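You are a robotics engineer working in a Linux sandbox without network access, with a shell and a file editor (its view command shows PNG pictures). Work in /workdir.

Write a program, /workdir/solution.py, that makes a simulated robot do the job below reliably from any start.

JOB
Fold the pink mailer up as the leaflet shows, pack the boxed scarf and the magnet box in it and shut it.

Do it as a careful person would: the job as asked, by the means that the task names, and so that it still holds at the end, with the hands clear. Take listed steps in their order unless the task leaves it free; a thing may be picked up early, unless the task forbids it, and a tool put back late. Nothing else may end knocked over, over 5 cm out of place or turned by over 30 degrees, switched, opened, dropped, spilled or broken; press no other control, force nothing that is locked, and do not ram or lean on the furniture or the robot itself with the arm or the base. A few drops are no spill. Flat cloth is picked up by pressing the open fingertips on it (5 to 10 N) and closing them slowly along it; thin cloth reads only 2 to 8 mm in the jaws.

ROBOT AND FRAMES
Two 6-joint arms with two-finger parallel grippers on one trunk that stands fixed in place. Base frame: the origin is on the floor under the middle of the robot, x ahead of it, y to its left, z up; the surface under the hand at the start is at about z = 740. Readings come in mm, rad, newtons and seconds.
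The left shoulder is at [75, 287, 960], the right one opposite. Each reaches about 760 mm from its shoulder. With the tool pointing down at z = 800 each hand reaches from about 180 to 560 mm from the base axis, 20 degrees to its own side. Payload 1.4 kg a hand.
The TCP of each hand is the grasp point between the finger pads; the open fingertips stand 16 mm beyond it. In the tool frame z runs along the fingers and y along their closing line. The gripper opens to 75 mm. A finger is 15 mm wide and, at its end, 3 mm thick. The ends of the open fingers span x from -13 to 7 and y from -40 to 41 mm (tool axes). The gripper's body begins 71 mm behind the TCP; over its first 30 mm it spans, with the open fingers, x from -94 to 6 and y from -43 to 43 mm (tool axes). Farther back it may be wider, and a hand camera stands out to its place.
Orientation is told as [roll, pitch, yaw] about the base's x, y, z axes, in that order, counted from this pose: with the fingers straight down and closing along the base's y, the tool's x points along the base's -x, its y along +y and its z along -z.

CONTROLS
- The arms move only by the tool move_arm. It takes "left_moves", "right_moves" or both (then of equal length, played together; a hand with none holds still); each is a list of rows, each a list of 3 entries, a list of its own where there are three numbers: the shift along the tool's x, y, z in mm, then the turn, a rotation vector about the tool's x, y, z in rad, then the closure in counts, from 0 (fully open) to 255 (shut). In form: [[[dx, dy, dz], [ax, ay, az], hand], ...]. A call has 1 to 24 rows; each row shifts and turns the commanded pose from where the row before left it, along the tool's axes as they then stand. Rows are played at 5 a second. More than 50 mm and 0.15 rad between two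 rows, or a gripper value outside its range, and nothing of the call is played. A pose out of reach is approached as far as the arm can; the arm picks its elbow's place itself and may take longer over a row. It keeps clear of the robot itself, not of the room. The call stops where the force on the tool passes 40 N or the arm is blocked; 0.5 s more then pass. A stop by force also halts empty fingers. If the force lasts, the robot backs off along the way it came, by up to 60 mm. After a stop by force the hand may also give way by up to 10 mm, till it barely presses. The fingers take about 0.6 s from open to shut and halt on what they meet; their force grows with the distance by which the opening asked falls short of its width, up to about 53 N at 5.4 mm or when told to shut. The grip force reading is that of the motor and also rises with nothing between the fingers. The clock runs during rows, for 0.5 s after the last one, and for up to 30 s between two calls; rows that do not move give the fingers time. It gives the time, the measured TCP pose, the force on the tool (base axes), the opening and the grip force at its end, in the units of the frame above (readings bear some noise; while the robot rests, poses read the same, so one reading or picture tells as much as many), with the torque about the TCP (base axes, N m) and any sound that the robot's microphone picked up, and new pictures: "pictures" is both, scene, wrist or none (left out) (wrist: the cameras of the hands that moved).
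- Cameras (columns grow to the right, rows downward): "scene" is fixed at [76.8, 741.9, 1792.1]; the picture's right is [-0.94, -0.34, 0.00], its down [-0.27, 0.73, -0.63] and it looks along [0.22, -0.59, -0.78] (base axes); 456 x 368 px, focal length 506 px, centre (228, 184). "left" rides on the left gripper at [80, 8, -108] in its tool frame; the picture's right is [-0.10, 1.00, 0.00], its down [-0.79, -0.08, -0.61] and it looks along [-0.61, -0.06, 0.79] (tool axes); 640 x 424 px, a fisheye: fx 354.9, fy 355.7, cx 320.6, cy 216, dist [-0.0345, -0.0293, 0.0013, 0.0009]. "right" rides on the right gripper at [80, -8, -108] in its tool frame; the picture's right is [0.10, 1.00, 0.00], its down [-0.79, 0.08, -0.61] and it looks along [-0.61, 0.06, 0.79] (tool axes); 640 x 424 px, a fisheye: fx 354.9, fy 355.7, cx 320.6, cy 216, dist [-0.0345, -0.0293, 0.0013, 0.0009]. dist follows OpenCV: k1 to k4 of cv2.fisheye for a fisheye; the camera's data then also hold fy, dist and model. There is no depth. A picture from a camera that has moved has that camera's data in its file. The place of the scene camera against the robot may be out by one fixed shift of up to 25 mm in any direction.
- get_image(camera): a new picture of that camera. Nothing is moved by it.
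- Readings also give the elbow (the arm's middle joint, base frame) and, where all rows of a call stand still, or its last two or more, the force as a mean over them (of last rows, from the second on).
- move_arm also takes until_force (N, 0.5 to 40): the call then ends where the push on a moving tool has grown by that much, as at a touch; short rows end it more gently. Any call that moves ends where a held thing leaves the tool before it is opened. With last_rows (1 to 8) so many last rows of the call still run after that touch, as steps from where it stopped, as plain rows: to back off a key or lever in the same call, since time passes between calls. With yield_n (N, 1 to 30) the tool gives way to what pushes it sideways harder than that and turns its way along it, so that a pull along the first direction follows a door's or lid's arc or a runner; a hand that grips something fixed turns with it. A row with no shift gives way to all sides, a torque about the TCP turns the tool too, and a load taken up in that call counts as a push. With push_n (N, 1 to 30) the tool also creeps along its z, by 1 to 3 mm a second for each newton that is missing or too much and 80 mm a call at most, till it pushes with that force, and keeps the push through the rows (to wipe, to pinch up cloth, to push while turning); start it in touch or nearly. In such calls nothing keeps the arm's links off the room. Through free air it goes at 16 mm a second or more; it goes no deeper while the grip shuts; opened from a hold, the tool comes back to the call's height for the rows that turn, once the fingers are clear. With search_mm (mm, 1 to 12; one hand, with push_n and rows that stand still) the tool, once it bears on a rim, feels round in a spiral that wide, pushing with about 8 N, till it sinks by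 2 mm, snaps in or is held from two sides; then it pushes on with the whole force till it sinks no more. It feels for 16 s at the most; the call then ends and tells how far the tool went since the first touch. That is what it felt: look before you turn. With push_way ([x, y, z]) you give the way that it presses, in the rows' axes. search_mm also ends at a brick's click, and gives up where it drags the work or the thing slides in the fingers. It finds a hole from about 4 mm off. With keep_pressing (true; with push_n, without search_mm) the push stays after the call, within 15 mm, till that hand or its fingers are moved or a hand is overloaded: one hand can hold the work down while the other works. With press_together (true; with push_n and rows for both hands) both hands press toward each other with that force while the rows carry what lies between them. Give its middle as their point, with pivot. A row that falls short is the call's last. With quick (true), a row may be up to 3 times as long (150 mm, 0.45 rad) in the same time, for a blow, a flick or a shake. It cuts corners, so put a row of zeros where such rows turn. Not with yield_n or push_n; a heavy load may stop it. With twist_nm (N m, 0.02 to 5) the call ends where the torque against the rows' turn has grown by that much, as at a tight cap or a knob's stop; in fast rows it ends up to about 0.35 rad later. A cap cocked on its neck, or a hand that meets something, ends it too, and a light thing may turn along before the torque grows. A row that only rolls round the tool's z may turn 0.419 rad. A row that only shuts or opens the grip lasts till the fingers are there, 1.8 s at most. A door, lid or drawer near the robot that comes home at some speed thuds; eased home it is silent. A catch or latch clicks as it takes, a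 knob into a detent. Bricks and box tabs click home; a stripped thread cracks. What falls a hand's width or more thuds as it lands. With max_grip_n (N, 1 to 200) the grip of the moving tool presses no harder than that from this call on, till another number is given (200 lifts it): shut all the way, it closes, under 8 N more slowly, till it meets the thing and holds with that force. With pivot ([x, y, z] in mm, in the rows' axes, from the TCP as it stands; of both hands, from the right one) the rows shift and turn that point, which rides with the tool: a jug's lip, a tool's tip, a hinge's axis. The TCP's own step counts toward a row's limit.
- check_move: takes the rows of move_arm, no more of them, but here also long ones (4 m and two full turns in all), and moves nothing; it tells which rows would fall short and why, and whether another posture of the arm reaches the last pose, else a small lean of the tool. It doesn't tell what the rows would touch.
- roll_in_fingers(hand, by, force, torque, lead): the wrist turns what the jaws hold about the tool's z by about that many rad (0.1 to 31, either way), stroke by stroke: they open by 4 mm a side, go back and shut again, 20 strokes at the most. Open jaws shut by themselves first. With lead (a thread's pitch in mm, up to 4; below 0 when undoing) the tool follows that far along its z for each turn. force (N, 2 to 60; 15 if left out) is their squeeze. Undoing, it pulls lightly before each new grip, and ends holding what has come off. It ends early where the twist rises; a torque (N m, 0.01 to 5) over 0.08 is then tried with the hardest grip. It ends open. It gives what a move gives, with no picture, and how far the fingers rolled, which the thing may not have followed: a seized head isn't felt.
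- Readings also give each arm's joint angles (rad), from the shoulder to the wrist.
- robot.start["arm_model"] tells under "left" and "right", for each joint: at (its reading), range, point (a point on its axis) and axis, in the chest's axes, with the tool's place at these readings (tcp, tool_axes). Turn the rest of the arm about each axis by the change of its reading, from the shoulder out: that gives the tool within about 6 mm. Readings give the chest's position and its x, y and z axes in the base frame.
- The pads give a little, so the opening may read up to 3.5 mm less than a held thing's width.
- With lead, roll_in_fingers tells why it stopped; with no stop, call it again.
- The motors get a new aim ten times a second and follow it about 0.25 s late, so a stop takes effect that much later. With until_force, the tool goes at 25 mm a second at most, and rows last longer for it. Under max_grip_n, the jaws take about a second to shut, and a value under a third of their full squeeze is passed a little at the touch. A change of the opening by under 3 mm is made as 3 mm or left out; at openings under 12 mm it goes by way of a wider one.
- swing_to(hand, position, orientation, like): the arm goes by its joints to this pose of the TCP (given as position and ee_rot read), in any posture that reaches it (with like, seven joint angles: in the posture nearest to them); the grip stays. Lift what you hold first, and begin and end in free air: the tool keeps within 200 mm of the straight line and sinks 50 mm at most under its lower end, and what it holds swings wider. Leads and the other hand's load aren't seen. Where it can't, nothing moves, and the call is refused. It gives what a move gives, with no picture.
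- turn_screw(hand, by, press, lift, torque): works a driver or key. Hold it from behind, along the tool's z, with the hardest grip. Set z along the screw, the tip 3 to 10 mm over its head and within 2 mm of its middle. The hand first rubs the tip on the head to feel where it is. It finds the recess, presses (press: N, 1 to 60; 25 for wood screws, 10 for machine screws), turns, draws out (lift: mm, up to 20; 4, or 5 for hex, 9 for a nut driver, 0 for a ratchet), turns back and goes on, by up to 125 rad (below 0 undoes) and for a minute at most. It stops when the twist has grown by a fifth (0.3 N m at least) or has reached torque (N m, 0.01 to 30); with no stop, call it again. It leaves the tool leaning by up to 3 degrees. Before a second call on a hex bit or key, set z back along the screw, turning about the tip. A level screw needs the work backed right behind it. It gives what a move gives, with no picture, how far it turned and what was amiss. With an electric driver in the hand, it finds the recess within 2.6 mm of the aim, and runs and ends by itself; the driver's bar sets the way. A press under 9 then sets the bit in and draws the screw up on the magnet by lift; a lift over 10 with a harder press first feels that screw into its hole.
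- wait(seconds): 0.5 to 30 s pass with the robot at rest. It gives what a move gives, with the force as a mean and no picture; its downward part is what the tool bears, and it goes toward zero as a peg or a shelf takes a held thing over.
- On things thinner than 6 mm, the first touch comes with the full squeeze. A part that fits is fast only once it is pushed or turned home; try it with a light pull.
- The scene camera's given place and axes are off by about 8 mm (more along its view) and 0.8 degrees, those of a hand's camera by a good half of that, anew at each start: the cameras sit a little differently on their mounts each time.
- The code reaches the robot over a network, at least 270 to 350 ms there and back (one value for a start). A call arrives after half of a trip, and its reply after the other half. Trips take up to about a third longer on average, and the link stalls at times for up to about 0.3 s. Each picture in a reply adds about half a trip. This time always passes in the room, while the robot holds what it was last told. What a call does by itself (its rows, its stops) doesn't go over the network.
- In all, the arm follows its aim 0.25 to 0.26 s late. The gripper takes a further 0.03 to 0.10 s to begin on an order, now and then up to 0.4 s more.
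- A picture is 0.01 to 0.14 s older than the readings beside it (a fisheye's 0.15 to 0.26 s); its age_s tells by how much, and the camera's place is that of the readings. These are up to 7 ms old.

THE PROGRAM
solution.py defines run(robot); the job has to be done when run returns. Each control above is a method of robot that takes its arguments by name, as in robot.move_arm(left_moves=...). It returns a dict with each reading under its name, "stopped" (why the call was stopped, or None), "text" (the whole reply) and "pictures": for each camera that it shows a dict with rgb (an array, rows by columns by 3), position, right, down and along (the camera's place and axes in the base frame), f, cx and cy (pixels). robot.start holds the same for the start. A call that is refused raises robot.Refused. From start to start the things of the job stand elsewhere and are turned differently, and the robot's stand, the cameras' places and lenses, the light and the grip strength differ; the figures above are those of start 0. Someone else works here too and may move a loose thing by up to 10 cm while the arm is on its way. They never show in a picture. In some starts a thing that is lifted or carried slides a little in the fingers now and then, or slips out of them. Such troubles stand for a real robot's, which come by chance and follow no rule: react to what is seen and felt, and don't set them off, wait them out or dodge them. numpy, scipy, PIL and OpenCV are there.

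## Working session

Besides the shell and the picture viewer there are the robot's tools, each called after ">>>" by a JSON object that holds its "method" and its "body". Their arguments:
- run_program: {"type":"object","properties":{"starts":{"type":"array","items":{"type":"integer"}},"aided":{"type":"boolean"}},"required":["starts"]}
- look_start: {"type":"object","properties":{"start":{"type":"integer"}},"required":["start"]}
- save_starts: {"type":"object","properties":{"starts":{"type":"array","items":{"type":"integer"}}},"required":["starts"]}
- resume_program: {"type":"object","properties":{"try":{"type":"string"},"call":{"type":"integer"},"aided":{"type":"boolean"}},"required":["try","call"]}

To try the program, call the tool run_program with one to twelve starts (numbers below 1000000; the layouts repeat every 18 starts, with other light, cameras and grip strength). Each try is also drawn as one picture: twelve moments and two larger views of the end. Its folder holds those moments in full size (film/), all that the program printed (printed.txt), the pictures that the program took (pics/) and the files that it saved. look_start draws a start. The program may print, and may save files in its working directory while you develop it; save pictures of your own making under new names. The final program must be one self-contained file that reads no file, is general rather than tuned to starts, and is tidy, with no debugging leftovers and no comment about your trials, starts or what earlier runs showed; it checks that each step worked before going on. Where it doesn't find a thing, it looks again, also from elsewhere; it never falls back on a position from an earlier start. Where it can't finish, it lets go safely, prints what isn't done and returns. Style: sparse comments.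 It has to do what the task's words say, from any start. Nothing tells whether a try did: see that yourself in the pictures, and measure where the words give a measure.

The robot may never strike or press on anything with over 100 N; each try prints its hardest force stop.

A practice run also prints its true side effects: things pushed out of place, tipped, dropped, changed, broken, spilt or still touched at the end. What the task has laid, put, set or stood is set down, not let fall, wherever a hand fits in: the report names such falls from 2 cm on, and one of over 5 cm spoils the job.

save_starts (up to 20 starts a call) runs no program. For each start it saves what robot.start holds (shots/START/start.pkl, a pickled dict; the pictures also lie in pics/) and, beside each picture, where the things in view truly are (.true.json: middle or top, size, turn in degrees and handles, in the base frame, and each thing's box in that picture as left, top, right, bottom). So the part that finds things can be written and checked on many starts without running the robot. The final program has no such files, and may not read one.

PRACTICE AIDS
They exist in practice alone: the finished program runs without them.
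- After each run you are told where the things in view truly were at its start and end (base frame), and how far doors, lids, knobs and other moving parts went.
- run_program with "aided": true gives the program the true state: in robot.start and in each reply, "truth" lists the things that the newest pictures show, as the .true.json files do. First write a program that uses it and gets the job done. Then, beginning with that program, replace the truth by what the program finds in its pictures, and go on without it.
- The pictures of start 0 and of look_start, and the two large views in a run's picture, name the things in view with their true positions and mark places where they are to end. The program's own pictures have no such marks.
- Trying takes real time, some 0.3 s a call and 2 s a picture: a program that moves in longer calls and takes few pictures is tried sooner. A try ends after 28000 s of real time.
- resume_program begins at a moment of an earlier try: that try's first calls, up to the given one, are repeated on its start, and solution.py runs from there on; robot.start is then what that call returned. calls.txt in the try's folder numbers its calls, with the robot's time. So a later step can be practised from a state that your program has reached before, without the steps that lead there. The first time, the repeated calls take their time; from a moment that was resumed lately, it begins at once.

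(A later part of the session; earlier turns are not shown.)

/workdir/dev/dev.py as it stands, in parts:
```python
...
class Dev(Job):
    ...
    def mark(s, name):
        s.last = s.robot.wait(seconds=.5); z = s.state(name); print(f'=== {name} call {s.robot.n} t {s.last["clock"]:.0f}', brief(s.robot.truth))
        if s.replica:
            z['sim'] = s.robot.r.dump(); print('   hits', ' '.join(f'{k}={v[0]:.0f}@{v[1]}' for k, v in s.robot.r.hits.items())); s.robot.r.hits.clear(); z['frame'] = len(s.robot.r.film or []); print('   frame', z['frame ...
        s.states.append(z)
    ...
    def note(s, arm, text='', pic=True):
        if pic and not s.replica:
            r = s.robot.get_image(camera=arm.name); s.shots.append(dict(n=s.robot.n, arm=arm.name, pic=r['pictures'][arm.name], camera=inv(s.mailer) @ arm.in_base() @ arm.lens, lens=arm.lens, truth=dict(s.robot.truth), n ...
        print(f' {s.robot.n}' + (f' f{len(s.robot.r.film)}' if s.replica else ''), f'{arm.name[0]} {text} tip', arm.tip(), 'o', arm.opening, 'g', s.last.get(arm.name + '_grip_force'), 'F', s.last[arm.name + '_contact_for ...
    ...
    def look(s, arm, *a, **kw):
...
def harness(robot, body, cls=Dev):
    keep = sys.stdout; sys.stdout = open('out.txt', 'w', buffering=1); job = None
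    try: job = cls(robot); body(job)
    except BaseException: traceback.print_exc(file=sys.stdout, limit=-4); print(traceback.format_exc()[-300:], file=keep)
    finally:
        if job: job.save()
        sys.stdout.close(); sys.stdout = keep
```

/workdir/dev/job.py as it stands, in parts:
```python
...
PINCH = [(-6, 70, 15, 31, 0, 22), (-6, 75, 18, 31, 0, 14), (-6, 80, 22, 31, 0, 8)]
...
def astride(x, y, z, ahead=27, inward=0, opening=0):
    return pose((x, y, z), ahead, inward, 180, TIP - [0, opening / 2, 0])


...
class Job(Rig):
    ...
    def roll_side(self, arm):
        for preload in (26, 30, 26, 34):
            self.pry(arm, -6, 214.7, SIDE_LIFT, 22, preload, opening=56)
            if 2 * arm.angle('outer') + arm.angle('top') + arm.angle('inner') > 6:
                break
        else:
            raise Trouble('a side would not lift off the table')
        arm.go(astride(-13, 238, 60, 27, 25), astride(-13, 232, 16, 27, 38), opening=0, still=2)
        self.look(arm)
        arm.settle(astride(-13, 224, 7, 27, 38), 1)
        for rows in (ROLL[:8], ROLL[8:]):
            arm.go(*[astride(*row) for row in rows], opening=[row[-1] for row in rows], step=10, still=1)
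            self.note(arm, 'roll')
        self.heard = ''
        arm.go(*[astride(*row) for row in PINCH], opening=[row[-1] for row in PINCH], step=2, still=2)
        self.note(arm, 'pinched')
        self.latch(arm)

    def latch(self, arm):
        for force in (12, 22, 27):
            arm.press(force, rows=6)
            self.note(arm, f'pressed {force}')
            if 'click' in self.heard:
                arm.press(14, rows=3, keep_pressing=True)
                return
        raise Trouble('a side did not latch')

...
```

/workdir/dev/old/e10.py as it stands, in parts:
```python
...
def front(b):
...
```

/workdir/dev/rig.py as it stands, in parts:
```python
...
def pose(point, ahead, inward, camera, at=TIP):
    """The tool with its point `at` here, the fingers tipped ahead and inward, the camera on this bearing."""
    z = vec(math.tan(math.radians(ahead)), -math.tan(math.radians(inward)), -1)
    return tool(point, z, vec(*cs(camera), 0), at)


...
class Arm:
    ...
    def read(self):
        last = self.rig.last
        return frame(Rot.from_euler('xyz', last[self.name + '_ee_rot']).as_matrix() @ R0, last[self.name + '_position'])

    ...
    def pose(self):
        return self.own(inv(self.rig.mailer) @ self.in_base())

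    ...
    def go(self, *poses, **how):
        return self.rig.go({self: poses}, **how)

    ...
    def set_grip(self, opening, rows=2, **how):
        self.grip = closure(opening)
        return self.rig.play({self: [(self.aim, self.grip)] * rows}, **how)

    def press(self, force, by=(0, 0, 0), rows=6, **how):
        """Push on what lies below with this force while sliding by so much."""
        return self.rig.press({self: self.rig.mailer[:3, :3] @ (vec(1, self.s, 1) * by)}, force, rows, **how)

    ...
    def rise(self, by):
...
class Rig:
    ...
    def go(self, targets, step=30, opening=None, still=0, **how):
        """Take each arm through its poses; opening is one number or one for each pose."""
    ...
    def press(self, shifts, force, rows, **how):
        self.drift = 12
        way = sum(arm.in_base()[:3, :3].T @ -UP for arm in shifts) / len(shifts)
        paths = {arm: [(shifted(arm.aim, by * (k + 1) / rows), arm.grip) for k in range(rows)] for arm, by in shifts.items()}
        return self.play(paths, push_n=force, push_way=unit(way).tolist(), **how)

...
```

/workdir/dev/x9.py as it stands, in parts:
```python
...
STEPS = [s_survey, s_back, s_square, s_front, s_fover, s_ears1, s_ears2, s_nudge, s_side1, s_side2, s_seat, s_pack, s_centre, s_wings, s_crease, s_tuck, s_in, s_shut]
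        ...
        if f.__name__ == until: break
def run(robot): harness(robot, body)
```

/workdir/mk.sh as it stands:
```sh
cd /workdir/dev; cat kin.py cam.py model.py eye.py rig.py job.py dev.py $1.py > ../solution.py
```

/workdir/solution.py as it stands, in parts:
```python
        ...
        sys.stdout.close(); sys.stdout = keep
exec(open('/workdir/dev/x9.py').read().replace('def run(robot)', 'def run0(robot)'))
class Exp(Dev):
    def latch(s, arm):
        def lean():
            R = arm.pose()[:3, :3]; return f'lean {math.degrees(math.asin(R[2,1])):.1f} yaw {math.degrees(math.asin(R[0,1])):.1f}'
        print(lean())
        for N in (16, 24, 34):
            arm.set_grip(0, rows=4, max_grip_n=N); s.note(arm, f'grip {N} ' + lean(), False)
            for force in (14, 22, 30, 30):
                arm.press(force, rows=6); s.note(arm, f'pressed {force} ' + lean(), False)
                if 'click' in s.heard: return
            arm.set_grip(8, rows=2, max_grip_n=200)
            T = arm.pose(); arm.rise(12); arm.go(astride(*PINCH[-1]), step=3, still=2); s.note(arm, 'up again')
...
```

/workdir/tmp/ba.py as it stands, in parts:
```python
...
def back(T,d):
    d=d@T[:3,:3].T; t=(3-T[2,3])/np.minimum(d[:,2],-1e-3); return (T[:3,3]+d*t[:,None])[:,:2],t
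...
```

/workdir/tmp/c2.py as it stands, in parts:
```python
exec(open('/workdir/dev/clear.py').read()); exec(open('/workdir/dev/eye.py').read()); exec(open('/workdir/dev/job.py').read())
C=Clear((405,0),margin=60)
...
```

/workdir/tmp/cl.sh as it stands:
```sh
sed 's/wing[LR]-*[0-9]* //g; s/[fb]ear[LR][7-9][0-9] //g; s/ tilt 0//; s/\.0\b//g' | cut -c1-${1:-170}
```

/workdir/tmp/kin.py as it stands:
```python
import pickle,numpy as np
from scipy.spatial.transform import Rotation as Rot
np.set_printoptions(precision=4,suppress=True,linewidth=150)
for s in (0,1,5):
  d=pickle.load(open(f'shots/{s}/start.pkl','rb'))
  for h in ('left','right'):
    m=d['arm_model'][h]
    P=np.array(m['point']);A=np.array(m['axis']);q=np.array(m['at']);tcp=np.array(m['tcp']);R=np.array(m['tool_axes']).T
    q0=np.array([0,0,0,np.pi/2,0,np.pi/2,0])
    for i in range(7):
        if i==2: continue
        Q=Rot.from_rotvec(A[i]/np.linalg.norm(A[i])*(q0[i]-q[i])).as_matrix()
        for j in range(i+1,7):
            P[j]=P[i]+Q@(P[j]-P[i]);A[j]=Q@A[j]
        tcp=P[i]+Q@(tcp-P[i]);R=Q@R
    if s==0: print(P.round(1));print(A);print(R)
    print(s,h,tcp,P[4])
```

```bash
cd /workdir && python - <<'E'
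s=open('dev/job.py').read()
a=s.index("        self.heard = ''\n        arm.go(*[astride(*row) for row in PINCH]"); b=s.index("    def latch")
s=s[:a]+"        self.heard = ''\n        self.latch(arm)\n\n"+s[b:]
s=s.replace("""    def latch(self, arm):
""","""    def latch(self, arm):
        arm.go(*[astride(*row) for row in PINCH], opening=[row[-1] for row in PINCH], step=2, still=2)
        self.note(arm, 'pinched')
""")
open('dev/job.py','w').write(s)
E
cat > dev/x10.py <<'E'
exec(open('/workdir/dev/x9.py').read().replace('def run(robot)', 'def run0(robot)'))
class Exp(Dev):
    def latch(s, arm):
        def lean():
            R = arm.pose()[:3, :3]; return f'lean {math.degrees(math.asin(R[2,1])):.1f} yaw {math.degrees(math.asin(R[0,1])):.1f} tilt {math.degrees(math.asin(R[0,2])):.1f}'
        P = [(2, 68, 18, 38, 0, 26), (14, 72, 22, 45, 0, 20), (26, 77, 24, 50, 0, 14)]
        arm.go(*[astride(*row) for row in P], opening=[row[-1] for row in P], step=4, still=2)
        s.note(arm, 'tilted ' + lean(), False); s.look(arm)
        arm.set_grip(0, rows=5, max_grip_n=10); s.note(arm, 'grip ' + lean())
        for force in (8, 14, 22, 30):
            arm.press(force, rows=6); s.note(arm, f'pressed {force} ' + lean(), force == 30)
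def run(robot):
    def b(j):
        names = [f.__name__ for f in STEPS]; f = STEPS[names.index(j.done) + 1]; f(j); j.mark(f.__name__)
    harness(robot, b, Exp)
E
sh mk.sh x10; python -c "import solution"; cat > tmp/lg.sh <<'E'
d=$(ls -d runs/0* | tail -1); grep -E "$1" $d/out.txt | sed 's/front[0-9]* //; s/back[0-9]* //' | sh tmp/cl.sh 200
E
```

```text
(no output)
```

>>> {"method": "resume_program", "body": {"try": "025_start9", "call": 196, "aided": true}}

```text
start 9: the program ran to its end; ended at 440 s after 29 calls; force stops 3, the hardest at 43 N; side effects: mailer is still touched; mailer left side is still touched; mailer left inner is still touched; mailer front is still touched; mailer right front ear is still touched; picture: runs/028_start9/film.png
truly, at the start (base frame, mm): pink mailer middle [381.0, 70.0, 741.0], turned -90.0 degrees; boxed scarf middle [460.0, 415.0, 749.0], turned -60.0 degrees; pink mailer inside top [385.0, 70.0, 743.0], turned -90.0 degrees; magnet box middle [408.0, -241.0, 748.0], turned -82.0 degrees; pink mailer left front ear middle [298.0, 179.0, 741.0], turned to -0.0 degrees (shut 90.0, open 0.0); pink mailer right front ear middle [298.0, -39.0, 741.0], turned to -0.0 degrees (shut 90.0, open 0.0); pink mailer left outer wall middle [381.0, 189.0, 741.0], turned to -0.0 degrees (shut 90.0, open 0.0); pink mailer left wall top middle [381.0, 223.0, 741.0], turned to 0.0 degrees (shut 90.0, open 0.0); pink mailer front wall middle [297.0, 70.0, 741.0], turned to 0.0 degrees (shut 90.0, open 0.0); pink mailer right outer wall middle [381.0, -49.0, 741.0], turned to -0.0 degrees (shut 90.0, open 0.0); pink mailer right wall top middle [381.0, -83.0, 741.0], turned to 0.0 degrees (shut 90.0, open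 0.0); pink mailer left inner wall middle [381.0, 256.0, 741.0], turned to 0.0 degrees (shut 90.0, open 0.0); pink mailer right inner wall middle [381.0, -116.0, 741.0], turned to 0.0 degrees (shut 90.0, open 0.0); pink mailer left back ear middle [464.0, 179.0, 741.0], turned to 0.0 degrees (shut 90.0, open 0.0); pink mailer right back ear middle [464.0, -39.0, 741.0], turned to 0.0 degrees (shut 90.0, open 0.0); pink mailer back wall middle [466.0, 70.0, 741.0], turned to -0.0 degrees (shut 90.0, open 0.0)
truly, at the end (base frame, mm): pink mailer middle [450.0, 80.0, 742.0], turned -100.0 degrees; boxed scarf middle [460.0, 415.0, 749.0], turned -60.0 degrees; pink mailer inside top [454.0, 79.0, 743.0], turned -100.0 degrees; pink mailer left outer wall middle [465.0, 167.0, 773.0], turned to 90.0 degrees (shut 90.0, open 0.0); pink mailer left inner wall middle [464.0, 161.0, 775.0], turned to 111.6 degrees (shut 90.0, open 0.0); pink mailer left front ear middle [434.0, 169.0, 771.0], turned to 89.6 degrees (shut 90.0, open 0.0); pink mailer left wall top middle [464.0, 164.0, 804.0], turned to 68.3 degrees (shut 90.0, open 0.0); pink mailer left back ear middle [498.0, 158.0, 774.0], turned to 89.6 degrees (shut 90.0, open 0.0); pink mailer right front ear middle [403.0, -6.0, 771.0], turned to 69.5 degrees (shut 90.0, open 0.0); pink mailer right back ear middle [469.0, -12.0, 774.0], turned to 83.0 degrees (shut 90.0, open 0.0); pink mailer front wall middle [396.0, 89.0, 772.0], turned to 88.8 degrees (shut 90.0, open 0.0); pink mailer right outer wall middle [430.0, -37.0, 742.0], turned to 0.1 degrees (shut 90.0, open 0.0); pink mailer back wall middle [507.0, 70.0, 773.0], turned to 82.9 degrees (shut 90.0, open 0.0); pink mailer right wall top middle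 [425.0, -71.0, 742.0], turned to 0.1 degrees (shut 90.0, open 0.0); pink mailer left lid wing middle [532.0, 167.0, 855.0], turned to 1.3 degrees (shut 90.0, open 0.0); pink mailer right inner wall middle [419.0, -103.0, 742.0], turned to -0.0 degrees (shut 90.0, open 0.0)
truly, parts that move: pink mailer left front ear turns from 90 (shut) to 0 (open) degrees: -0 at the start, -0 to 89.6 on the way, 89.6 at the end; pink mailer right front ear turns from 90 (shut) to 0 (open) degrees: -0 at the start, -0 to 93.7 on the way, 69.5 at the end; pink mailer left outer wall turns from 90 (shut) to 0 (open) degrees: -0 at the start, -0 to 90 on the way, 90 at the end; pink mailer left wall top turns from 90 (shut) to 0 (open) degrees: 0 at the start, 0 to 80.6 on the way, 68.3 at the end; pink mailer front wall turns from 90 (shut) to 0 (open) degrees: 0 at the start, 0 to 90.3 on the way, 88.8 at the end; pink mailer right outer wall turns from 90 (shut) to 0 (open) degrees: -0 at the start, -0 to 0.1 on the way, 0.1 at the end; pink mailer right wall top turns from 90 (shut) to 0 (open) degrees: 0 at the start, 0 to 0.1 on the way, 0.1 at the end; pink mailer left inner wall turns from 90 (shut) to 0 (open) degrees: 0 at the start, -0.9 to 111.6 on the way, 111.6 at the end
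```

```bash
cd /workdir; sh tmp/lg.sh 'roll|pinched|pressed|===|heard|!|lean|again|Error|Trouble|look'
```

```text
 198 l look 88/120 tip [ -1.2 197.3  21.7] moved [-0.   3.5  0. ] M [428, 78] -2
 206 l look 104/174 tip [ -0.2 202.7  86.8] moved [-3.5 -1.3 -2.5] outerL2 topL10 M [429, 78] -2
 208 l look 96/163 tip [ -6.6 227.4  23.4] moved [ 5.2 -4.5  6.2] outerL3 topL10 M [429, 78] -2
 212 l roll tip [-12.8 103.2  74.4] o 64.3 g 0.1 F [2, 2.8, 1] outerL88 topL24 innerL5 M [431, 77] -3
 214 l roll tip [-6.9 72.1 14.9] o 30.3 g 0.8 F [-5.8, 1.2, 2.3] outerL89 topL81 innerL88 M [431, 77] -3
   ! 215 stopped in row 10 (left hand): the held thing left the tool; the commanded pose is now the measured one
 216 l tilted lean -1.4 yaw 1.6 tilt 47.8 tip [17.6 78.6 18.1] o 13.3 g 3 F [-2.3, 0.1, 6.9] outerL90 topL70 innerL107 M [442, 84] -8
 217 l look 0/19 tip [-4.  72.4 18.1] moved [-21.6  -6.2   0. ] outerL90 topL70 innerL107 M [442, 84] -8
 219 l grip lean -0.9 yaw -4.6 tilt 48.2 tip [-3.2 73.8 18.2] o 9.9 g 8.3 F [-3, -0.7, 4.2] outerL90 topL70 innerL110 M [442, 84] -8
 220 l pressed 8 lean -0.7 yaw -4.6 tilt 49 tip [-0.1 74.3 16.6] o 9.9 g 8.6 F [-6.2, -0.6, 5.6] outerL90 topL70 innerL110 M [443, 84] -8
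   ! 221 stopped in row 4 (left hand): the force on the tool passed its limit at 40 N (the readings are from after the stop); the commanded pose is now the measured one
 221 l pressed 14 lean -1.1 yaw -4.2 tilt 50 tip [ 4.3 73.  15.5] o 9.9 g 10.1 F [-4.5, 1.6, 9.8] outerL90 topL70 innerL110 M [444, 84] -8
   ! 222 stopped in row 4 (left hand): the force on the tool passed its limit at 42 N (the readings are from after the stop); the commanded pose is now the measured one
 222 l pressed 22 lean -1.3 yaw -3.4 tilt 52.4 tip [12.6 70.6 18.1] o 10.2 g 9.7 F [0.2, 1.3, 6.6] fearR69 outerL90 topL69 innerL111 M [447, 82] -9
   ! 223 stopped in row 4 (left hand): the force on the tool passed its limit at 43 N (the readings are from after the stop); the commanded pose is now the measured one
 224 l pressed 30 lean -1.4 yaw -2.7 tilt 54.8 tip [20.9 69.  21.3] o 9.9 g 9.6 F [2.3, -0.5, -0.6] fearR69 outerL90 topL68 innerL112 M [450, 80] -10
=== s_side1 call 225 t 439 outerL90 topL68 innerL112 wingR-21
```

```bash
cd /workdir; ls runs/028_start9 runs/028_start9/film | head -30
```

```text
runs/028_start9:
calls.txt
film
film.png
out.txt
pics
printed.txt
shots.pkl
solution.py
states.pkl

runs/028_start9/film:
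00_389s.png
01_389s.png
02_411s.png
03_411s.png
04_411s.png
05_411s.png
06_433s.png
07_433s.png
08_433s.png
09_433s.png
10_440s.png
11_440s.png
```

View /workdir/runs/028_start9/film.png

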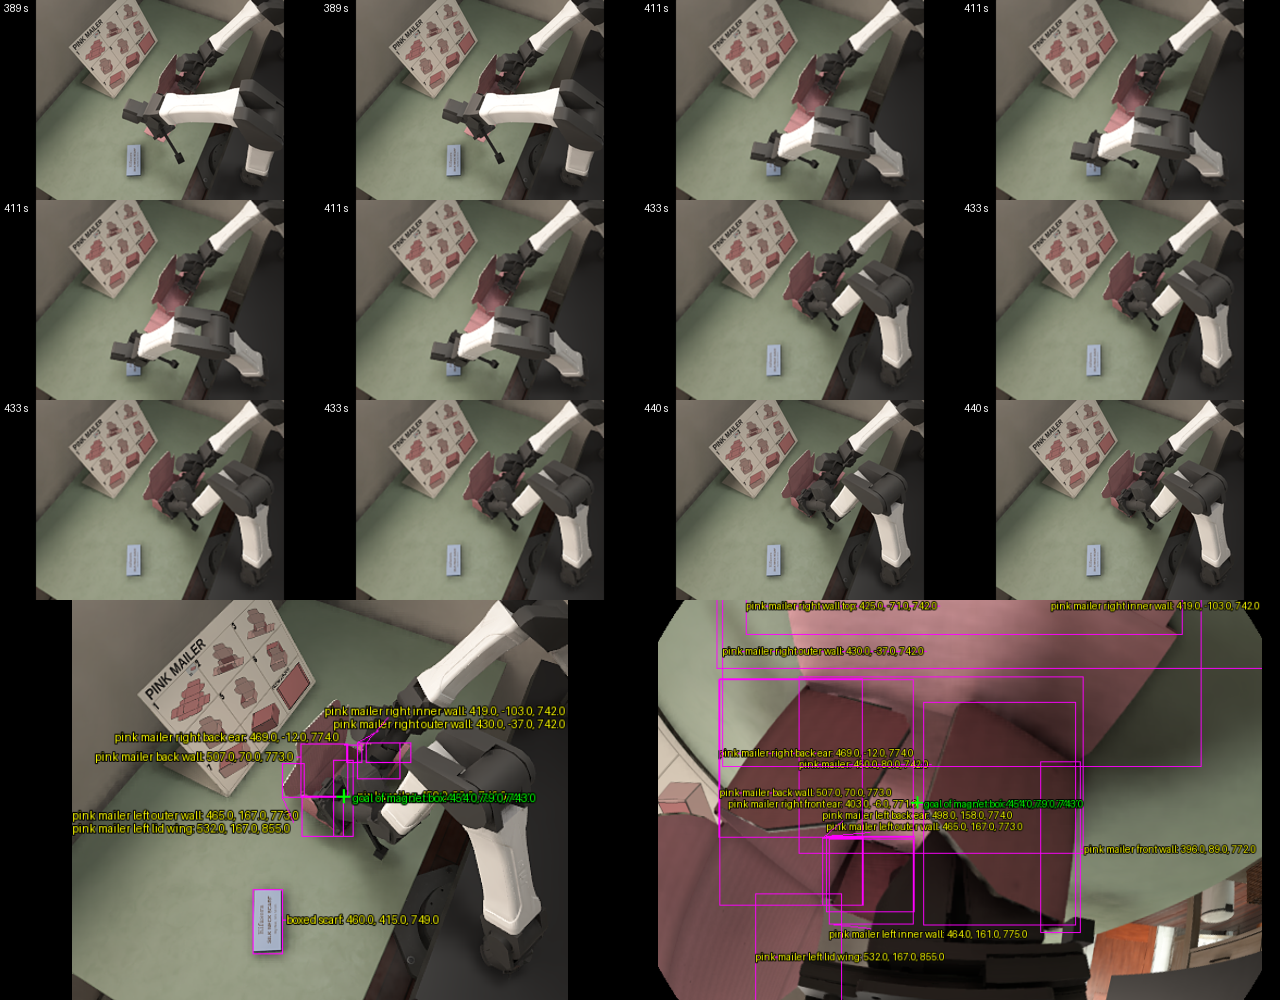

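```bash
cd /workdir && cat > dev/x10.py <<'E'
exec(open('/workdir/dev/x9.py').read().replace('def run(robot)', 'def run0(robot)'))
class Exp(Dev):
    def latch(s, arm):
        P = [(-6, 70, 15, 31, 0, 22), (-6, 74, 19, 31, 0, 17), (-6, 77.5, 23, 31, 0, 13)]
        for N in (14, 18, 11):
            arm.go(*[astride(*row) for row in P], opening=[row[-1] for row in P], step=2, still=1)
            s.note(arm, 'near', False)
            arm.set_grip(0, rows=5, max_grip_n=N); s.note(arm, f'grip {N}', False)
            for force in (14, 22, 30):
                arm.press(force, rows=6); s.note(arm, f'pressed {force}', False)
                if 'click' in s.heard: return
            arm.set_grip(14, rows=3, max_grip_n=200); arm.rise(10); P = P[-1:]
def run(robot):
    def b(j):
        names = [f.__name__ for f in STEPS]; f = STEPS[names.index(j.done) + 1]; f(j); j.mark(f.__name__)
    harness(robot, b, Exp)
E
sh mk.sh x10; python -c "import solution"
```

```text
(no output)
```

>>> {"method": "resume_program", "body": {"try": "025_start9", "call": 196, "aided": true}}

```text
start 9: the program ran to its end; ended at 467 s after 42 calls; force stops 2, the hardest at 41 N; side effects: mailer is still touched; mailer left inner is still touched; mailer right front ear is still touched; picture: runs/029_start9/film.png
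truly, at the start (base frame, mm): pink mailer middle [381.0, 70.0, 741.0], turned -90.0 degrees; boxed scarf middle [460.0, 415.0, 749.0], turned -60.0 degrees; pink mailer inside top [385.0, 70.0, 743.0], turned -90.0 degrees; magnet box middle [408.0, -241.0, 748.0], turned -82.0 degrees; pink mailer left front ear middle [298.0, 179.0, 741.0], turned to -0.0 degrees (shut 90.0, open 0.0); pink mailer right front ear middle [298.0, -39.0, 741.0], turned to -0.0 degrees (shut 90.0, open 0.0); pink mailer left outer wall middle [381.0, 189.0, 741.0], turned to -0.0 degrees (shut 90.0, open 0.0); pink mailer left wall top middle [381.0, 223.0, 741.0], turned to 0.0 degrees (shut 90.0, open 0.0); pink mailer front wall middle [297.0, 70.0, 741.0], turned to 0.0 degrees (shut 90.0, open 0.0); pink mailer right outer wall middle [381.0, -49.0, 741.0], turned to -0.0 degrees (shut 90.0, open 0.0); pink mailer right wall top middle [381.0, -83.0, 741.0], turned to 0.0 degrees (shut 90.0, open 0.0); pink mailer left inner wall middle [381.0, 256.0, 741.0], turned to 0.0 degrees (shut 90.0, open 0.0); pink mailer right inner wall middle [381.0, -116.0, 741.0], turned to 0.0 degrees (shut 90.0, open 0.0); pink mailer left back ear middle [464.0, 179.0, 741.0], turned to 0.0 degrees (shut 90.0, open 0.0); pink mailer right back ear middle [464.0, -39.0, 741.0], turned to 0.0 degrees (shut 90.0, open 0.0); pink mailer back wall middle [466.0, 70.0, 741.0], turned to -0.0 degrees (shut 90.0, open 0.0)
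truly, at the end (base frame, mm): pink mailer middle [437.0, 86.0, 741.0], turned -92.0 degrees; boxed scarf middle [460.0, 415.0, 749.0], turned -60.0 degrees; magnet box middle [408.0, -241.0, 748.0], turned -82.0 degrees; pink mailer left front ear middle [406.0, 173.0, 773.0], turned to 89.5 degrees (shut 90.0, open 0.0); pink mailer left outer wall middle [440.0, 175.0, 772.0], turned to 89.7 degrees (shut 90.0, open 0.0); pink mailer left inner wall middle [440.0, 168.0, 774.0], turned to 103.1 degrees (shut 90.0, open 0.0); pink mailer right front ear middle [400.0, 0.0, 773.0], turned to 83.5 degrees (shut 90.0, open 0.0); pink mailer left wall top middle [440.0, 171.0, 803.0], turned to 76.7 degrees (shut 90.0, open 0.0); pink mailer left back ear middle [474.0, 170.0, 773.0], turned to 89.5 degrees (shut 90.0, open 0.0); pink mailer right back ear middle [468.0, -3.0, 773.0], turned to 82.9 degrees (shut 90.0, open 0.0); pink mailer right outer wall middle [433.0, -33.0, 742.0], turned to 0.0 degrees (shut 90.0, open 0.0); pink mailer front wall middle [380.0, 88.0, 772.0], turned to 83.7 degrees (shut 90.0, open 0.0); pink mailer back wall middle [495.0, 84.0, 772.0], turned to 83.0 degrees (shut 90.0, open 0.0); pink mailer right wall top middle [432.0, -66.0, 742.0], turned to 0.1 degrees (shut 90.0, open 0.0); pink mailer left lid wing middle [507.0, 183.0, 855.0], turned to 1.2 degrees (shut 90.0, open 0.0); pink mailer right inner wall middle [430.0, -100.0, 742.0], turned to -0.0 degrees (shut 90.0, open 0.0)
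truly, parts that move: pink mailer left front ear turns from 90 (shut) to 0 (open) degrees: -0 at the start, -0 to 89.5 on the way, 89.5 at the end; pink mailer right front ear turns from 90 (shut) to 0 (open) degrees: -0 at the start, -0 to 93.7 on the way, 83.5 at the end; pink mailer left outer wall turns from 90 (shut) to 0 (open) degrees: -0 at the start, -0 to 90 on the way, 89.7 at the end; pink mailer left wall top turns from 90 (shut) to 0 (open) degrees: 0 at the start, 0 to 82 on the way, 76.7 at the end; pink mailer front wall turns from 90 (shut) to 0 (open) degrees: 0 at the start, 0 to 90.3 on the way, 83.7 at the end; pink mailer right outer wall turns from 90 (shut) to 0 (open) degrees: -0 at the start, -0 to 0.1 on the way, 0 at the end; pink mailer right wall top turns from 90 (shut) to 0 (open) degrees: 0 at the start, 0 to 0.1 on the way, 0.1 at the end; pink mailer left inner wall turns from 90 (shut) to 0 (open) degrees: 0 at the start, -0.9 to 109.8 on the way, 103.1 at the end
```

>>> {"method": "resume_program", "body": {"try": "025_start10", "call": 269, "aided": true}}

```text
start 10: the program ran to its end; ended at 546 s after 26 calls; force stops 0; side effects: mailer right side is still touched; mailer right inner is still touched; mailer left side is still touched; mailer left inner is still touched; picture: runs/030_start10/film.png
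truly, at the start (base frame, mm): pink mailer middle [431.0, -130.0, 741.0], turned -90.0 degrees; boxed scarf middle [496.0, 217.0, 749.0], turned -116.0 degrees; pink mailer inside top [435.0, -130.0, 743.0], turned -90.0 degrees; magnet box middle [499.0, -458.0, 748.0], turned -87.0 degrees; pink mailer right inner wall middle [431.0, -316.0, 741.0], turned to 0.0 degrees (shut 90.0, open 0.0); pink mailer right front ear middle [348.0, -239.0, 741.0], turned to -0.0 degrees (shut 90.0, open 0.0); pink mailer right wall top middle [431.0, -283.0, 741.0], turned to 0.0 degrees (shut 90.0, open 0.0); pink mailer right outer wall middle [431.0, -249.0, 741.0], turned to -0.0 degrees (shut 90.0, open 0.0)
truly, at the end (base frame, mm): pink mailer middle [450.0, -136.0, 741.0], turned -92.0 degrees; boxed scarf middle [496.0, 217.0, 749.0], turned -116.0 degrees; magnet box middle [499.0, -458.0, 748.0], turned -87.0 degrees; pink mailer right front ear middle [417.0, -220.0, 771.0], turned to 89.9 degrees (shut 90.0, open 0.0); pink mailer left outer wall middle [452.0, -48.0, 772.0], turned to 90.4 degrees (shut 90.0, open 0.0); pink mailer left inner wall middle [452.0, -54.0, 774.0], turned to 100.5 degrees (shut 90.0, open 0.0); pink mailer left front ear middle [421.0, -50.0, 771.0], turned to 90.0 degrees (shut 90.0, open 0.0); pink mailer right outer wall middle [447.0, -224.0, 772.0], turned to 90.4 degrees (shut 90.0, open 0.0); pink mailer right inner wall middle [447.0, -217.0, 773.0], turned to 99.1 degrees (shut 90.0, open 0.0); pink mailer left wall top middle [452.0, -51.0, 803.0], turned to 79.8 degrees (shut 90.0, open 0.0); pink mailer right wall top middle [447.0, -220.0, 803.0], turned to 81.3 degrees (shut 90.0, open 0.0); pink mailer front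 wall middle [395.0, -134.0, 772.0], turned to 89.2 degrees (shut 90.0, open 0.0); pink mailer back wall middle [505.0, -137.0, 772.0], turned to 88.2 degrees (shut 90.0, open 0.0); pink mailer right lid wing middle [503.0, -237.0, 855.0], turned to 1.3 degrees (shut 90.0, open 0.0); pink mailer left lid wing middle [516.0, -39.0, 855.0], turned to -17.0 degrees (shut 90.0, open 0.0); pink mailer lid middle [506.0, -137.0, 855.0], turned to 1.0 degrees (shut 90.0, open 0.0)
truly, parts that move: pink mailer right inner wall turns from 90 (shut) to 0 (open) degrees: 0 at the start, 0 to 99.3 on the way, 99.1 at the end; pink mailer right front ear turns from 90 (shut) to 0 (open) degrees: -0 at the start, -0 to 89.9 on the way, 89.9 at the end; pink mailer right wall top turns from 90 (shut) to 0 (open) degrees: 0 at the start, 0 to 81.3 on the way, 81.3 at the end; pink mailer right outer wall turns from 90 (shut) to 0 (open) degrees: -0 at the start, -0 to 90.4 on the way, 90.4 at the end; pink mailer left front ear turns from 90 (shut) to 0 (open) degrees: 82.8 at the start, 82.8 to 90 on the way, 90 at the end; pink mailer right back ear turns from 90 (shut) to 0 (open) degrees: 89.9 at the start, 89.9 to 89.9 on the way, 89.9 at the end; pink mailer left back ear turns from 90 (shut) to 0 (open) degrees: 88.2 at the start, 88.1 to 90 on the way, 90 at the end; pink mailer left outer wall turns from 90 (shut) to 0 (open) degrees: 0.8 at the start, 0.5 to 90.4 on the way, 90.4 at the end
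```

```bash
cd /workdir; for d in $(ls -d runs/0* | tail -2); do echo $d; grep -E 'roll|near|grip|pressed|===|heard|!|Error|Trouble' $d/out.txt | sed 's/front[0-9]* //; s/back[0-9]* //' | sh tmp/cl.sh 200; done
```

```text
runs/029_start9
 212 l roll tip [-13.2 104.   73.4] o 64.3 g 0.1 F [2.2, 2, 1] outerL87 topL24 innerL5 M [431, 77] -3
 214 l roll tip [-7.9 71.5 15.2] o 30.3 g 0.1 F [-5, 1.3, 2.8] outerL89 topL82 innerL85 M [431, 77] -3
   ! 215 stopped in row 9 (left hand): the held thing left the tool; the commanded pose is now the measured one
 215 l near tip [-4.4 75.4 22.4] o 11.6 g 0.9 F [0, -1.3, -2.6] outerL90 topL70 innerL108 M [434, 81] -4
 216 l grip 14 tip [-4.2 76.2 22.2] o 9.2 g 10.7 F [0.3, -1.9, -0.6] outerL90 topL70 innerL110 M [434, 81] -4
 217 l pressed 14 tip [-2.4 76.2 14.2] o 9.2 g 10.8 F [-5.2, -0.1, 14.2] outerL90 topL72 innerL108 M [434, 81] -4
 218 l pressed 22 tip [-0.  76.2  4.3] o 9.2 g 11.2 F [-13.8, 3.9, 29.6] outerL90 topL74 innerL107 M [434, 81] -4
 219 l pressed 30 tip [ 0.1 76.3  4.1] o 9.2 g 12.1 F [-11.7, 2.9, 30.1] outerL90 topL74 innerL107 M [434, 81] -4
 223 l near tip [-3.5 78.7 21.4] o 14.3 g 0.8 F [0.9, -1.3, -4.7] outerL90 topL73 innerL106 M [434, 81] -4
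 224 l grip 18 tip [-3.9 78.1 21.8] o 8.8 g 34.1 F [5.9, -5.2, -0.8] outerL90 topL73 innerL107 M [435, 82] -3
 225 l pressed 14 tip [-3.7 78.2 21.4] o 8.8 g 34.1 F [-0.7, -2, 0.3] outerL90 topL74 innerL106 M [435, 82] -4
   ! 226 stopped in row 4 (left hand): the force on the tool passed its limit at 40 N (the readings are from after the stop); the commanded pose is now the measured one
 226 l pressed 22 tip [-2.9 77.7 19.5] o 8.8 g 33.8 F [-9.7, 2.1, 13.1] outerL90 topL75 innerL105 M [436, 83] -4
   ! 227 stopped in row 4 (left hand): the force on the tool passed its limit at 41 N (the readings are from after the stop); the commanded pose is now the measured one
 227 l pressed 30 tip [-2.7 77.9 18.8] o 8.8 g 34.3 F [-8, 1.8, 16.9] outerL90 topL78 innerL103 M [436, 83] -4
 230 l near tip [-7.6 80.5 24.6] o 13.9 g 0.5 F [1.2, -2.2, -1.7] outerL90 topL76 innerL103 M [436, 83] -4
 231 l grip 11 tip [-8.  80.5 24.4] o 9.2 g 11.8 F [-2.2, 0.2, 1] outerL90 topL76 innerL104 M [436, 85] -4
 232 l pressed 14 tip [-5.8 80.9 16.2] o 9.2 g 11.6 F [-4.9, -0.1, 15.9] outerL90 topL77 innerL104 M [438, 85] -3
 233 l pressed 22 tip [-2.9 80.6  4.7] o 9.2 g 12.1 F [-9.3, 0.1, 28] outerL90 topL78 innerL102 M [438, 85] -3
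 234 l pressed 30 tip [-3.5 80.9  2.9] o 9.2 g 11.2 F [-10.1, 2, 30.7] outerL90 topL78 innerL102 M [438, 85] -3
=== s_side1 call 238 t 467 outerL90 topL77 innerL103 wingR-21
runs/030_start10
 288 l roll tip [-10.2 100.4  76.9] o 63.8 g 0 F [-5.8, 4.8, 1.8] innerR99 topR81 outerR90 outerL90 topL24 innerL5 M [448, -138] -2
 290 l roll tip [-1.9 70.5 16.5] o 29.8 g 1.1 F [-5.7, 6.8, 4.4] innerR99 topR81 outerR90 outerL90 topL99 innerL59 M [448, -138] -2
 291 l near tip [-2.6 81.3 19.4] o 13.1 g 0.2 F [6.1, -7.6, -3.3] innerR99 topR81 outerR90 outerL90 topL69 innerL109 M [449, -137] -2
 292 l grip 14 tip [-3.6 81.7 19.3] o 9 g 17.9 F [5.6, -4.9, 0.2] innerR99 topR81 outerR90 outerL90 topL77 innerL103 M [449, -136] -2
 293 l pressed 14 tip [-2.9 83.5 14.8] o 9 g 18.4 F [-7.9, 6.7, 17.1] innerR99 topR81 outerR90 outerL90 topL78 innerL102 M [449, -136] -2
   ! 294 heard: click, click
 294 l pressed 22 tip [-2.7 83.8 12.8] o 9.1 g 19 F [-6.9, 5.1, 22] innerR99 topR81 outerR90 outerL90 topL80 innerL100 M [450, -136] -2
=== s_side2 call 295 t 546 innerR99 topR81 outerR90 outerL90 topL80 innerL100 wingL-17
```

```bash
cd /workdir && cat > dev/x10.py <<'E'
exec(open('/workdir/dev/x9.py').read().replace('def run(robot)', 'def run0(robot)'))
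XS = [(-13, 27), (-13, 27), (-8, 32), (-1, 38), (7, 43), (14, 48), (20, 51), (22, 52), (22, 52), (22, 52), (22, 52), (22, 51), (22, 51), (22, 50), (22, 50)]
ROLL = [(x, r[1], max(r[2], 23 if k > 10 else 0), a, *r[4:]) for k, ((x, a), r) in enumerate(zip(XS, ROLL))]
class Exp(Dev):
    def latch(s, arm):
        def lean():
            R = arm.pose()[:3, :3]; return f'lean {math.degrees(math.asin(R[2,1])):.1f} yaw {math.degrees(math.asin(R[0,1])):.1f} tilt {math.degrees(math.asin(R[0,2])):.1f}'
        P = [(22, 70, 23, 51, 0, 22), (22, 74, 24, 52, 0, 17), (22, 77.5, 25, 52, 0, 14)]
        arm.go(*[astride(*row) for row in P], opening=[row[-1] for row in P], step=2, still=1)
        s.note(arm, 'near ' + lean(), False)
        arm.set_grip(0, rows=6, max_grip_n=7); s.note(arm, f'grip')
        for force in (10, 14, 20, 26):
            arm.press(force, rows=6); s.note(arm, f'pressed {force} ' + lean(), force == 26)
def run(robot):
    def b(j):
        names = [f.__name__ for f in STEPS]; f = STEPS[names.index(j.done) + 1]; f(j); j.mark(f.__name__)
    harness(robot, b, Exp)
E
sh mk.sh x10; python -c "import solution"
```

```text
(no output)
```

>>> {"method": "resume_program", "body": {"try": "025_start9", "call": 196, "aided": true}}

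```text
start 9: the program ran to its end; ended at 439 s after 27 calls; force stops 1, the hardest at 43 N; side effects: mailer is still touched; mailer left side is still touched; mailer left inner is still touched; mailer left roll is still touched; picture: runs/031_start9/film.png
truly, at the start (base frame, mm): pink mailer middle [381.0, 70.0, 741.0], turned -90.0 degrees; boxed scarf middle [460.0, 415.0, 749.0], turned -60.0 degrees; pink mailer inside top [385.0, 70.0, 743.0], turned -90.0 degrees; magnet box middle [408.0, -241.0, 748.0], turned -82.0 degrees; pink mailer left front ear middle [298.0, 179.0, 741.0], turned to -0.0 degrees (shut 90.0, open 0.0); pink mailer right front ear middle [298.0, -39.0, 741.0], turned to -0.0 degrees (shut 90.0, open 0.0); pink mailer left outer wall middle [381.0, 189.0, 741.0], turned to -0.0 degrees (shut 90.0, open 0.0); pink mailer left wall top middle [381.0, 223.0, 741.0], turned to 0.0 degrees (shut 90.0, open 0.0); pink mailer front wall middle [297.0, 70.0, 741.0], turned to 0.0 degrees (shut 90.0, open 0.0); pink mailer right outer wall middle [381.0, -49.0, 741.0], turned to -0.0 degrees (shut 90.0, open 0.0); pink mailer right wall top middle [381.0, -83.0, 741.0], turned to 0.0 degrees (shut 90.0, open 0.0); pink mailer left inner wall middle [381.0, 256.0, 741.0], turned to 0.0 degrees (shut 90.0, open 0.0); pink mailer right inner wall middle [381.0, -116.0, 741.0], turned to 0.0 degrees (shut 90.0, open 0.0); pink mailer left back ear middle [464.0, 179.0, 741.0], turned to 0.0 degrees (shut 90.0, open 0.0); pink mailer right back ear middle [464.0, -39.0, 741.0], turned to 0.0 degrees (shut 90.0, open 0.0); pink mailer back wall middle [466.0, 70.0, 741.0], turned to -0.0 degrees (shut 90.0, open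 0.0)
truly, at the end (base frame, mm): pink mailer middle [448.0, 75.0, 741.0], turned -96.0 degrees; boxed scarf middle [460.0, 415.0, 749.0], turned -60.0 degrees; pink mailer left back ear middle [491.0, 157.0, 774.0], turned to 89.4 degrees (shut 90.0, open 0.0); pink mailer left inner wall middle [456.0, 153.0, 775.0], turned to 99.1 degrees (shut 90.0, open 0.0); pink mailer left outer wall middle [457.0, 164.0, 772.0], turned to 89.5 degrees (shut 90.0, open 0.0); pink mailer left wall top middle [457.0, 160.0, 804.0], turned to 73.2 degrees (shut 90.0, open 0.0); pink mailer right front ear middle [406.0, -6.0, 773.0], turned to 89.2 degrees (shut 90.0, open 0.0); pink mailer left front ear middle [423.0, 164.0, 773.0], turned to 89.4 degrees (shut 90.0, open 0.0); pink mailer front wall middle [391.0, 81.0, 771.0], turned to 83.5 degrees (shut 90.0, open 0.0); pink mailer right back ear middle [473.0, -15.0, 774.0], turned to 83.0 degrees (shut 90.0, open 0.0); pink mailer right outer wall middle [436.0, -43.0, 742.0], turned to 0.0 degrees (shut 90.0, open 0.0); pink mailer left lid wing middle [527.0, 167.0, 854.0], turned to 1.3 degrees (shut 90.0, open 0.0); pink mailer back wall middle [506.0, 69.0, 772.0], turned to 82.1 degrees (shut 90.0, open 0.0); pink mailer right wall top middle [432.0, -77.0, 742.0], turned to 0.1 degrees (shut 90.0, open 0.0); pink mailer lid middle [517.0, 68.0, 854.0], turned to 0.4 degrees (shut 90.0, open 0.0); pink mailer right inner wall middle [429.0, -110.0, 742.0], turned to -0.0 degrees (shut 90.0, open 0.0)
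truly, parts that move: pink mailer left front ear turns from 90 (shut) to 0 (open) degrees: -0 at the start, -0 to 89.5 on the way, 89.4 at the end; pink mailer right front ear turns from 90 (shut) to 0 (open) degrees: -0 at the start, -0 to 93.7 on the way, 89.2 at the end; pink mailer left outer wall turns from 90 (shut) to 0 (open) degrees: -0 at the start, -0 to 89.9 on the way, 89.5 at the end; pink mailer left wall top turns from 90 (shut) to 0 (open) degrees: 0 at the start, 0 to 80.3 on the way, 73.2 at the end; pink mailer front wall turns from 90 (shut) to 0 (open) degrees: 0 at the start, 0 to 90.3 on the way, 83.5 at the end; pink mailer right outer wall turns from 90 (shut) to 0 (open) degrees: -0 at the start, -0 to 0.1 on the way, 0 at the end; pink mailer right wall top turns from 90 (shut) to 0 (open) degrees: 0 at the start, 0 to 0.1 on the way, 0.1 at the end; pink mailer left inner wall turns from 90 (shut) to 0 (open) degrees: 0 at the start, -0.9 to 99.5 on the way, 99.1 at the end
```

```bash
cd /workdir; sh tmp/lg.sh 'roll|near|grip|pressed|===|heard|!|Error|Trouble'
```

```text
 212 l roll tip [ 23.3 105.3  74.5] o 64.3 g 0.1 F [-0.1, 2.8, 4.4] outerL85 topL27 innerL4 M [431, 77] -3
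 214 l roll tip [31.6 70.7 33.1] o 30.3 g 0.7 F [-2.1, 0, 2] outerL89 topL80 innerL83 M [431, 78] -3
 215 l near lean -3.5 yaw 1 tilt 53.6 tip [28.6 73.5 32.5] o 15 g 6.2 F [-0.4, -4.3, 2.8] outerL89 topL76 innerL95 M [431, 80] -2
 217 l grip tip [28.7 73.6 32.5] o 15 g 6.2 F [-0.4, -4.3, 3] outerL89 topL76 innerL95 M [431, 80] -2
 218 l pressed 10 lean -3.4 yaw 1 tilt 55 tip [33.2 73.7 27.3] o 15 g 7.7 F [-5, -1.6, 10.9] outerL89 topL75 innerL96 M [433, 81] -3
 219 l pressed 14 lean -3.4 yaw 1.3 tilt 55.7 tip [35.5 73.4 25.8] o 15 g 5.7 F [1.9, -3.8, -1] outerL89 topL74 innerL98 M [433, 81] -3
   ! 220 stopped in row 4 (left hand): the force on the tool passed its limit at 43 N (the readings are from after the stop); the commanded pose is now the measured one
 220 l pressed 20 lean -3.5 yaw 2.1 tilt 57.5 tip [42.5 71.3 27.1] o 14.6 g 4.7 F [2.4, 0.6, 4.3] outerL90 topL73 innerL100 M [437, 81] -4
 222 l pressed 26 lean -5.8 yaw 2.2 tilt 63.4 tip [59.3 65.5 32.2] o 13.3 g 6.3 F [-11.4, 4.3, 23] outerL89 topL73 innerL99 M [448, 76] -6
=== s_side1 call 223 t 438 outerL90 topL73 innerL99 wingR-21
```

```bash
cd /workdir && python - <<'E'
s=open('dev/x10.py').read()
a=s.index('XS ='); b=s.index('class Exp')
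s=s[:a]+"""XS = [(-13, 27), (-13, 27), (-9, 31), (-4, 35), (1, 39), (5, 42), (8, 43), (8, 43), (8, 43), (8, 43), (8, 43), (8, 43), (8, 43), (8, 42), (8, 42)]
ROLL = [(x, r[1], max(r[2], 21 if k > 10 else 0), a, *r[4:]) for k, ((x, a), r) in enumerate(zip(XS, ROLL))]
"""+s[b:]
s=s.replace("P = [(22, 70, 23, 51, 0, 22), (22, 74, 24, 52, 0, 17), (22, 77.5, 25, 52, 0, 14)]","P = [(8, 70, 21, 42, 0, 22), (8, 74, 22, 42, 0, 17), (8, 78, 23, 42, 0, 13)]")
s=s.replace("max_grip_n=7","max_grip_n=14").replace("rows=6, max","rows=5, max")
open('dev/x10.py','w').write(s)
E
sh mk.sh x10; python -c "import solution"
```

```text
(no output)
```

>>> {"method": "resume_program", "body": {"try": "025_start9", "call": 196, "aided": true}}

```text
start 9: the program ran to its end; ended at 439 s after 27 calls; force stops 0; side effects: mailer is still touched; mailer left side is still touched; mailer left inner is still touched; mailer right front ear is still touched; picture: runs/032_start9/film.png
truly, at the start (base frame, mm): pink mailer middle [381.0, 70.0, 741.0], turned -90.0 degrees; boxed scarf middle [460.0, 415.0, 749.0], turned -60.0 degrees; pink mailer inside top [385.0, 70.0, 743.0], turned -90.0 degrees; magnet box middle [408.0, -241.0, 748.0], turned -82.0 degrees; pink mailer left front ear middle [298.0, 179.0, 741.0], turned to -0.0 degrees (shut 90.0, open 0.0); pink mailer right front ear middle [298.0, -39.0, 741.0], turned to -0.0 degrees (shut 90.0, open 0.0); pink mailer left outer wall middle [381.0, 189.0, 741.0], turned to -0.0 degrees (shut 90.0, open 0.0); pink mailer left wall top middle [381.0, 223.0, 741.0], turned to 0.0 degrees (shut 90.0, open 0.0); pink mailer front wall middle [297.0, 70.0, 741.0], turned to 0.0 degrees (shut 90.0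, open 0.0); pink mailer right outer wall middle [381.0, -49.0, 741.0], turned to -0.0 degrees (shut 90.0, open 0.0); pink mailer right wall top middle [381.0, -83.0, 741.0], turned to 0.0 degrees (shut 90.0, open 0.0); pink mailer left inner wall middle [381.0, 256.0, 741.0], turned to 0.0 degrees (shut 90.0, open 0.0); pink mailer right inner wall middle [381.0, -116.0, 741.0], turned to 0.0 degrees (shut 90.0, open 0.0); pink mailer left back ear middle [464.0, 179.0, 741.0], turned to 0.0 degrees (shut 90.0, open 0.0); pink mailer right back ear middle [464.0, -39.0, 741.0], turned to 0.0 degrees (shut 90.0, open 0.0); pink mailer back wall middle [466.0, 70.0, 741.0], turned to -0.0 degrees (shut 90.0, open 0.0)
truly, at the end (base frame, mm): pink mailer middle [440.0, 83.0, 741.0], turned -96.0 degrees; boxed scarf middle [460.0, 415.0, 749.0], turned -60.0 degrees; pink mailer left outer wall middle [450.0, 171.0, 772.0], turned to 89.7 degrees (shut 90.0, open 0.0); pink mailer left inner wall middle [449.0, 165.0, 774.0], turned to 99.2 degrees (shut 90.0, open 0.0); pink mailer left back ear middle [481.0, 164.0, 772.0], turned to 89.5 degrees (shut 90.0, open 0.0); pink mailer left wall top middle [449.0, 168.0, 803.0], turned to 81.2 degrees (shut 90.0, open 0.0); pink mailer left front ear middle [417.0, 171.0, 772.0], turned to 89.5 degrees (shut 90.0, open 0.0); pink mailer right front ear middle [399.0, -3.0, 772.0], turned to 79.0 degrees (shut 90.0, open 0.0); pink mailer right back ear middle [463.0, -8.0, 772.0], turned to 83.0 degrees (shut 90.0, open 0.0); pink mailer right outer wall middle [428.0, -35.0, 742.0], turned to 0.1 degrees (shut 90.0, open 0.0); pink mailer front wall middle [385.0, 89.0, 772.0], turned to 86.8 degrees (shut 90.0,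 open 0.0); pink mailer back wall middle [496.0, 77.0, 772.0], turned to 87.2 degrees (shut 90.0, open 0.0); pink mailer right wall top middle [425.0, -69.0, 742.0], turned to 0.1 degrees (shut 90.0, open 0.0); pink mailer left lid wing middle [509.0, 176.0, 855.0], turned to 1.3 degrees (shut 90.0, open 0.0); pink mailer lid middle [499.0, 77.0, 855.0], turned to 0.5 degrees (shut 90.0, open 0.0); pink mailer right inner wall middle [421.0, -102.0, 742.0], turned to -0.0 degrees (shut 90.0, open 0.0)
truly, parts that move: pink mailer left front ear turns from 90 (shut) to 0 (open) degrees: -0 at the start, -0 to 89.5 on the way, 89.5 at the end; pink mailer right front ear turns from 90 (shut) to 0 (open) degrees: -0 at the start, -0 to 93.7 on the way, 79 at the end; pink mailer left outer wall turns from 90 (shut) to 0 (open) degrees: -0 at the start, -0 to 89.9 on the way, 89.7 at the end; pink mailer left wall top turns from 90 (shut) to 0 (open) degrees: 0 at the start, 0 to 83.7 on the way, 81.2 at the end; pink mailer front wall turns from 90 (shut) to 0 (open) degrees: 0 at the start, 0 to 90.3 on the way, 86.8 at the end; pink mailer right outer wall turns from 90 (shut) to 0 (open) degrees: -0 at the start, -0 to 0.1 on the way, 0.1 at the end; pink mailer right wall top turns from 90 (shut) to 0 (open) degrees: 0 at the start, 0 to 0.1 on the way, 0.1 at the end; pink mailer left inner wall turns from 90 (shut) to 0 (open) degrees: 0 at the start, -1 to 110.3 on the way, 99.2 at the end
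```

```bash
cd /workdir; sh tmp/lg.sh 'roll|near|grip|pressed|===|heard|!|Error|Trouble'
```

```text
 212 l roll tip [  8.3 104.   74.4] o 64.3 g 0.1 F [-0.5, 2.1, 3.9] outerL79 topL44 innerL7 M [430, 77] -3
 214 l roll tip [14.4 70.9 27. ] o 30.3 g 0.1 F [-3.6, 1.5, 3.7] outerL89 topL84 innerL82 M [431, 78] -3
 215 l near lean -3.3 yaw 0.5 tilt 43.6 tip [15.1 72.8 27.7] o 13.9 g 5.3 F [-0.3, -5, -0.6] outerL89 topL73 innerL100 M [431, 80] -3
 217 l grip tip [14.9 75.  27.8] o 8.8 g 25.5 F [3.6, -5.5, 0.6] outerL90 topL70 innerL110 M [432, 80] -3
 218 l pressed 10 lean -2.1 yaw 1.1 tilt 45 tip [19.6 76.2 27.2] o 8.8 g 24.9 F [1.4, -5.3, -0.6] outerL90 topL72 innerL109 M [434, 82] -4
 219 l pressed 14 lean -1.8 yaw 1.3 tilt 46.2 tip [24.6 76.5 25. ] o 8.8 g 25 F [0.2, -3.1, 0.2] outerL90 topL74 innerL106 M [437, 82] -5
 220 l pressed 20 lean -1.4 yaw 1.4 tilt 47.3 tip [29.1 76.9 20.4] o 8.8 g 25.4 F [-5.9, -2.2, 9.1] outerL90 topL79 innerL102 M [439, 83] -5
   ! 221 heard: click, click
 222 l pressed 26 lean -1.4 yaw 1.5 tilt 48.4 tip [32.4 77.  14.7] o 8.8 g 25.6 F [-11.9, 0.3, 22.4] outerL90 topL81 innerL99 M [440, 83] -6
=== s_side1 call 223 t 439 outerL90 topL81 innerL99 wingR-21
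```

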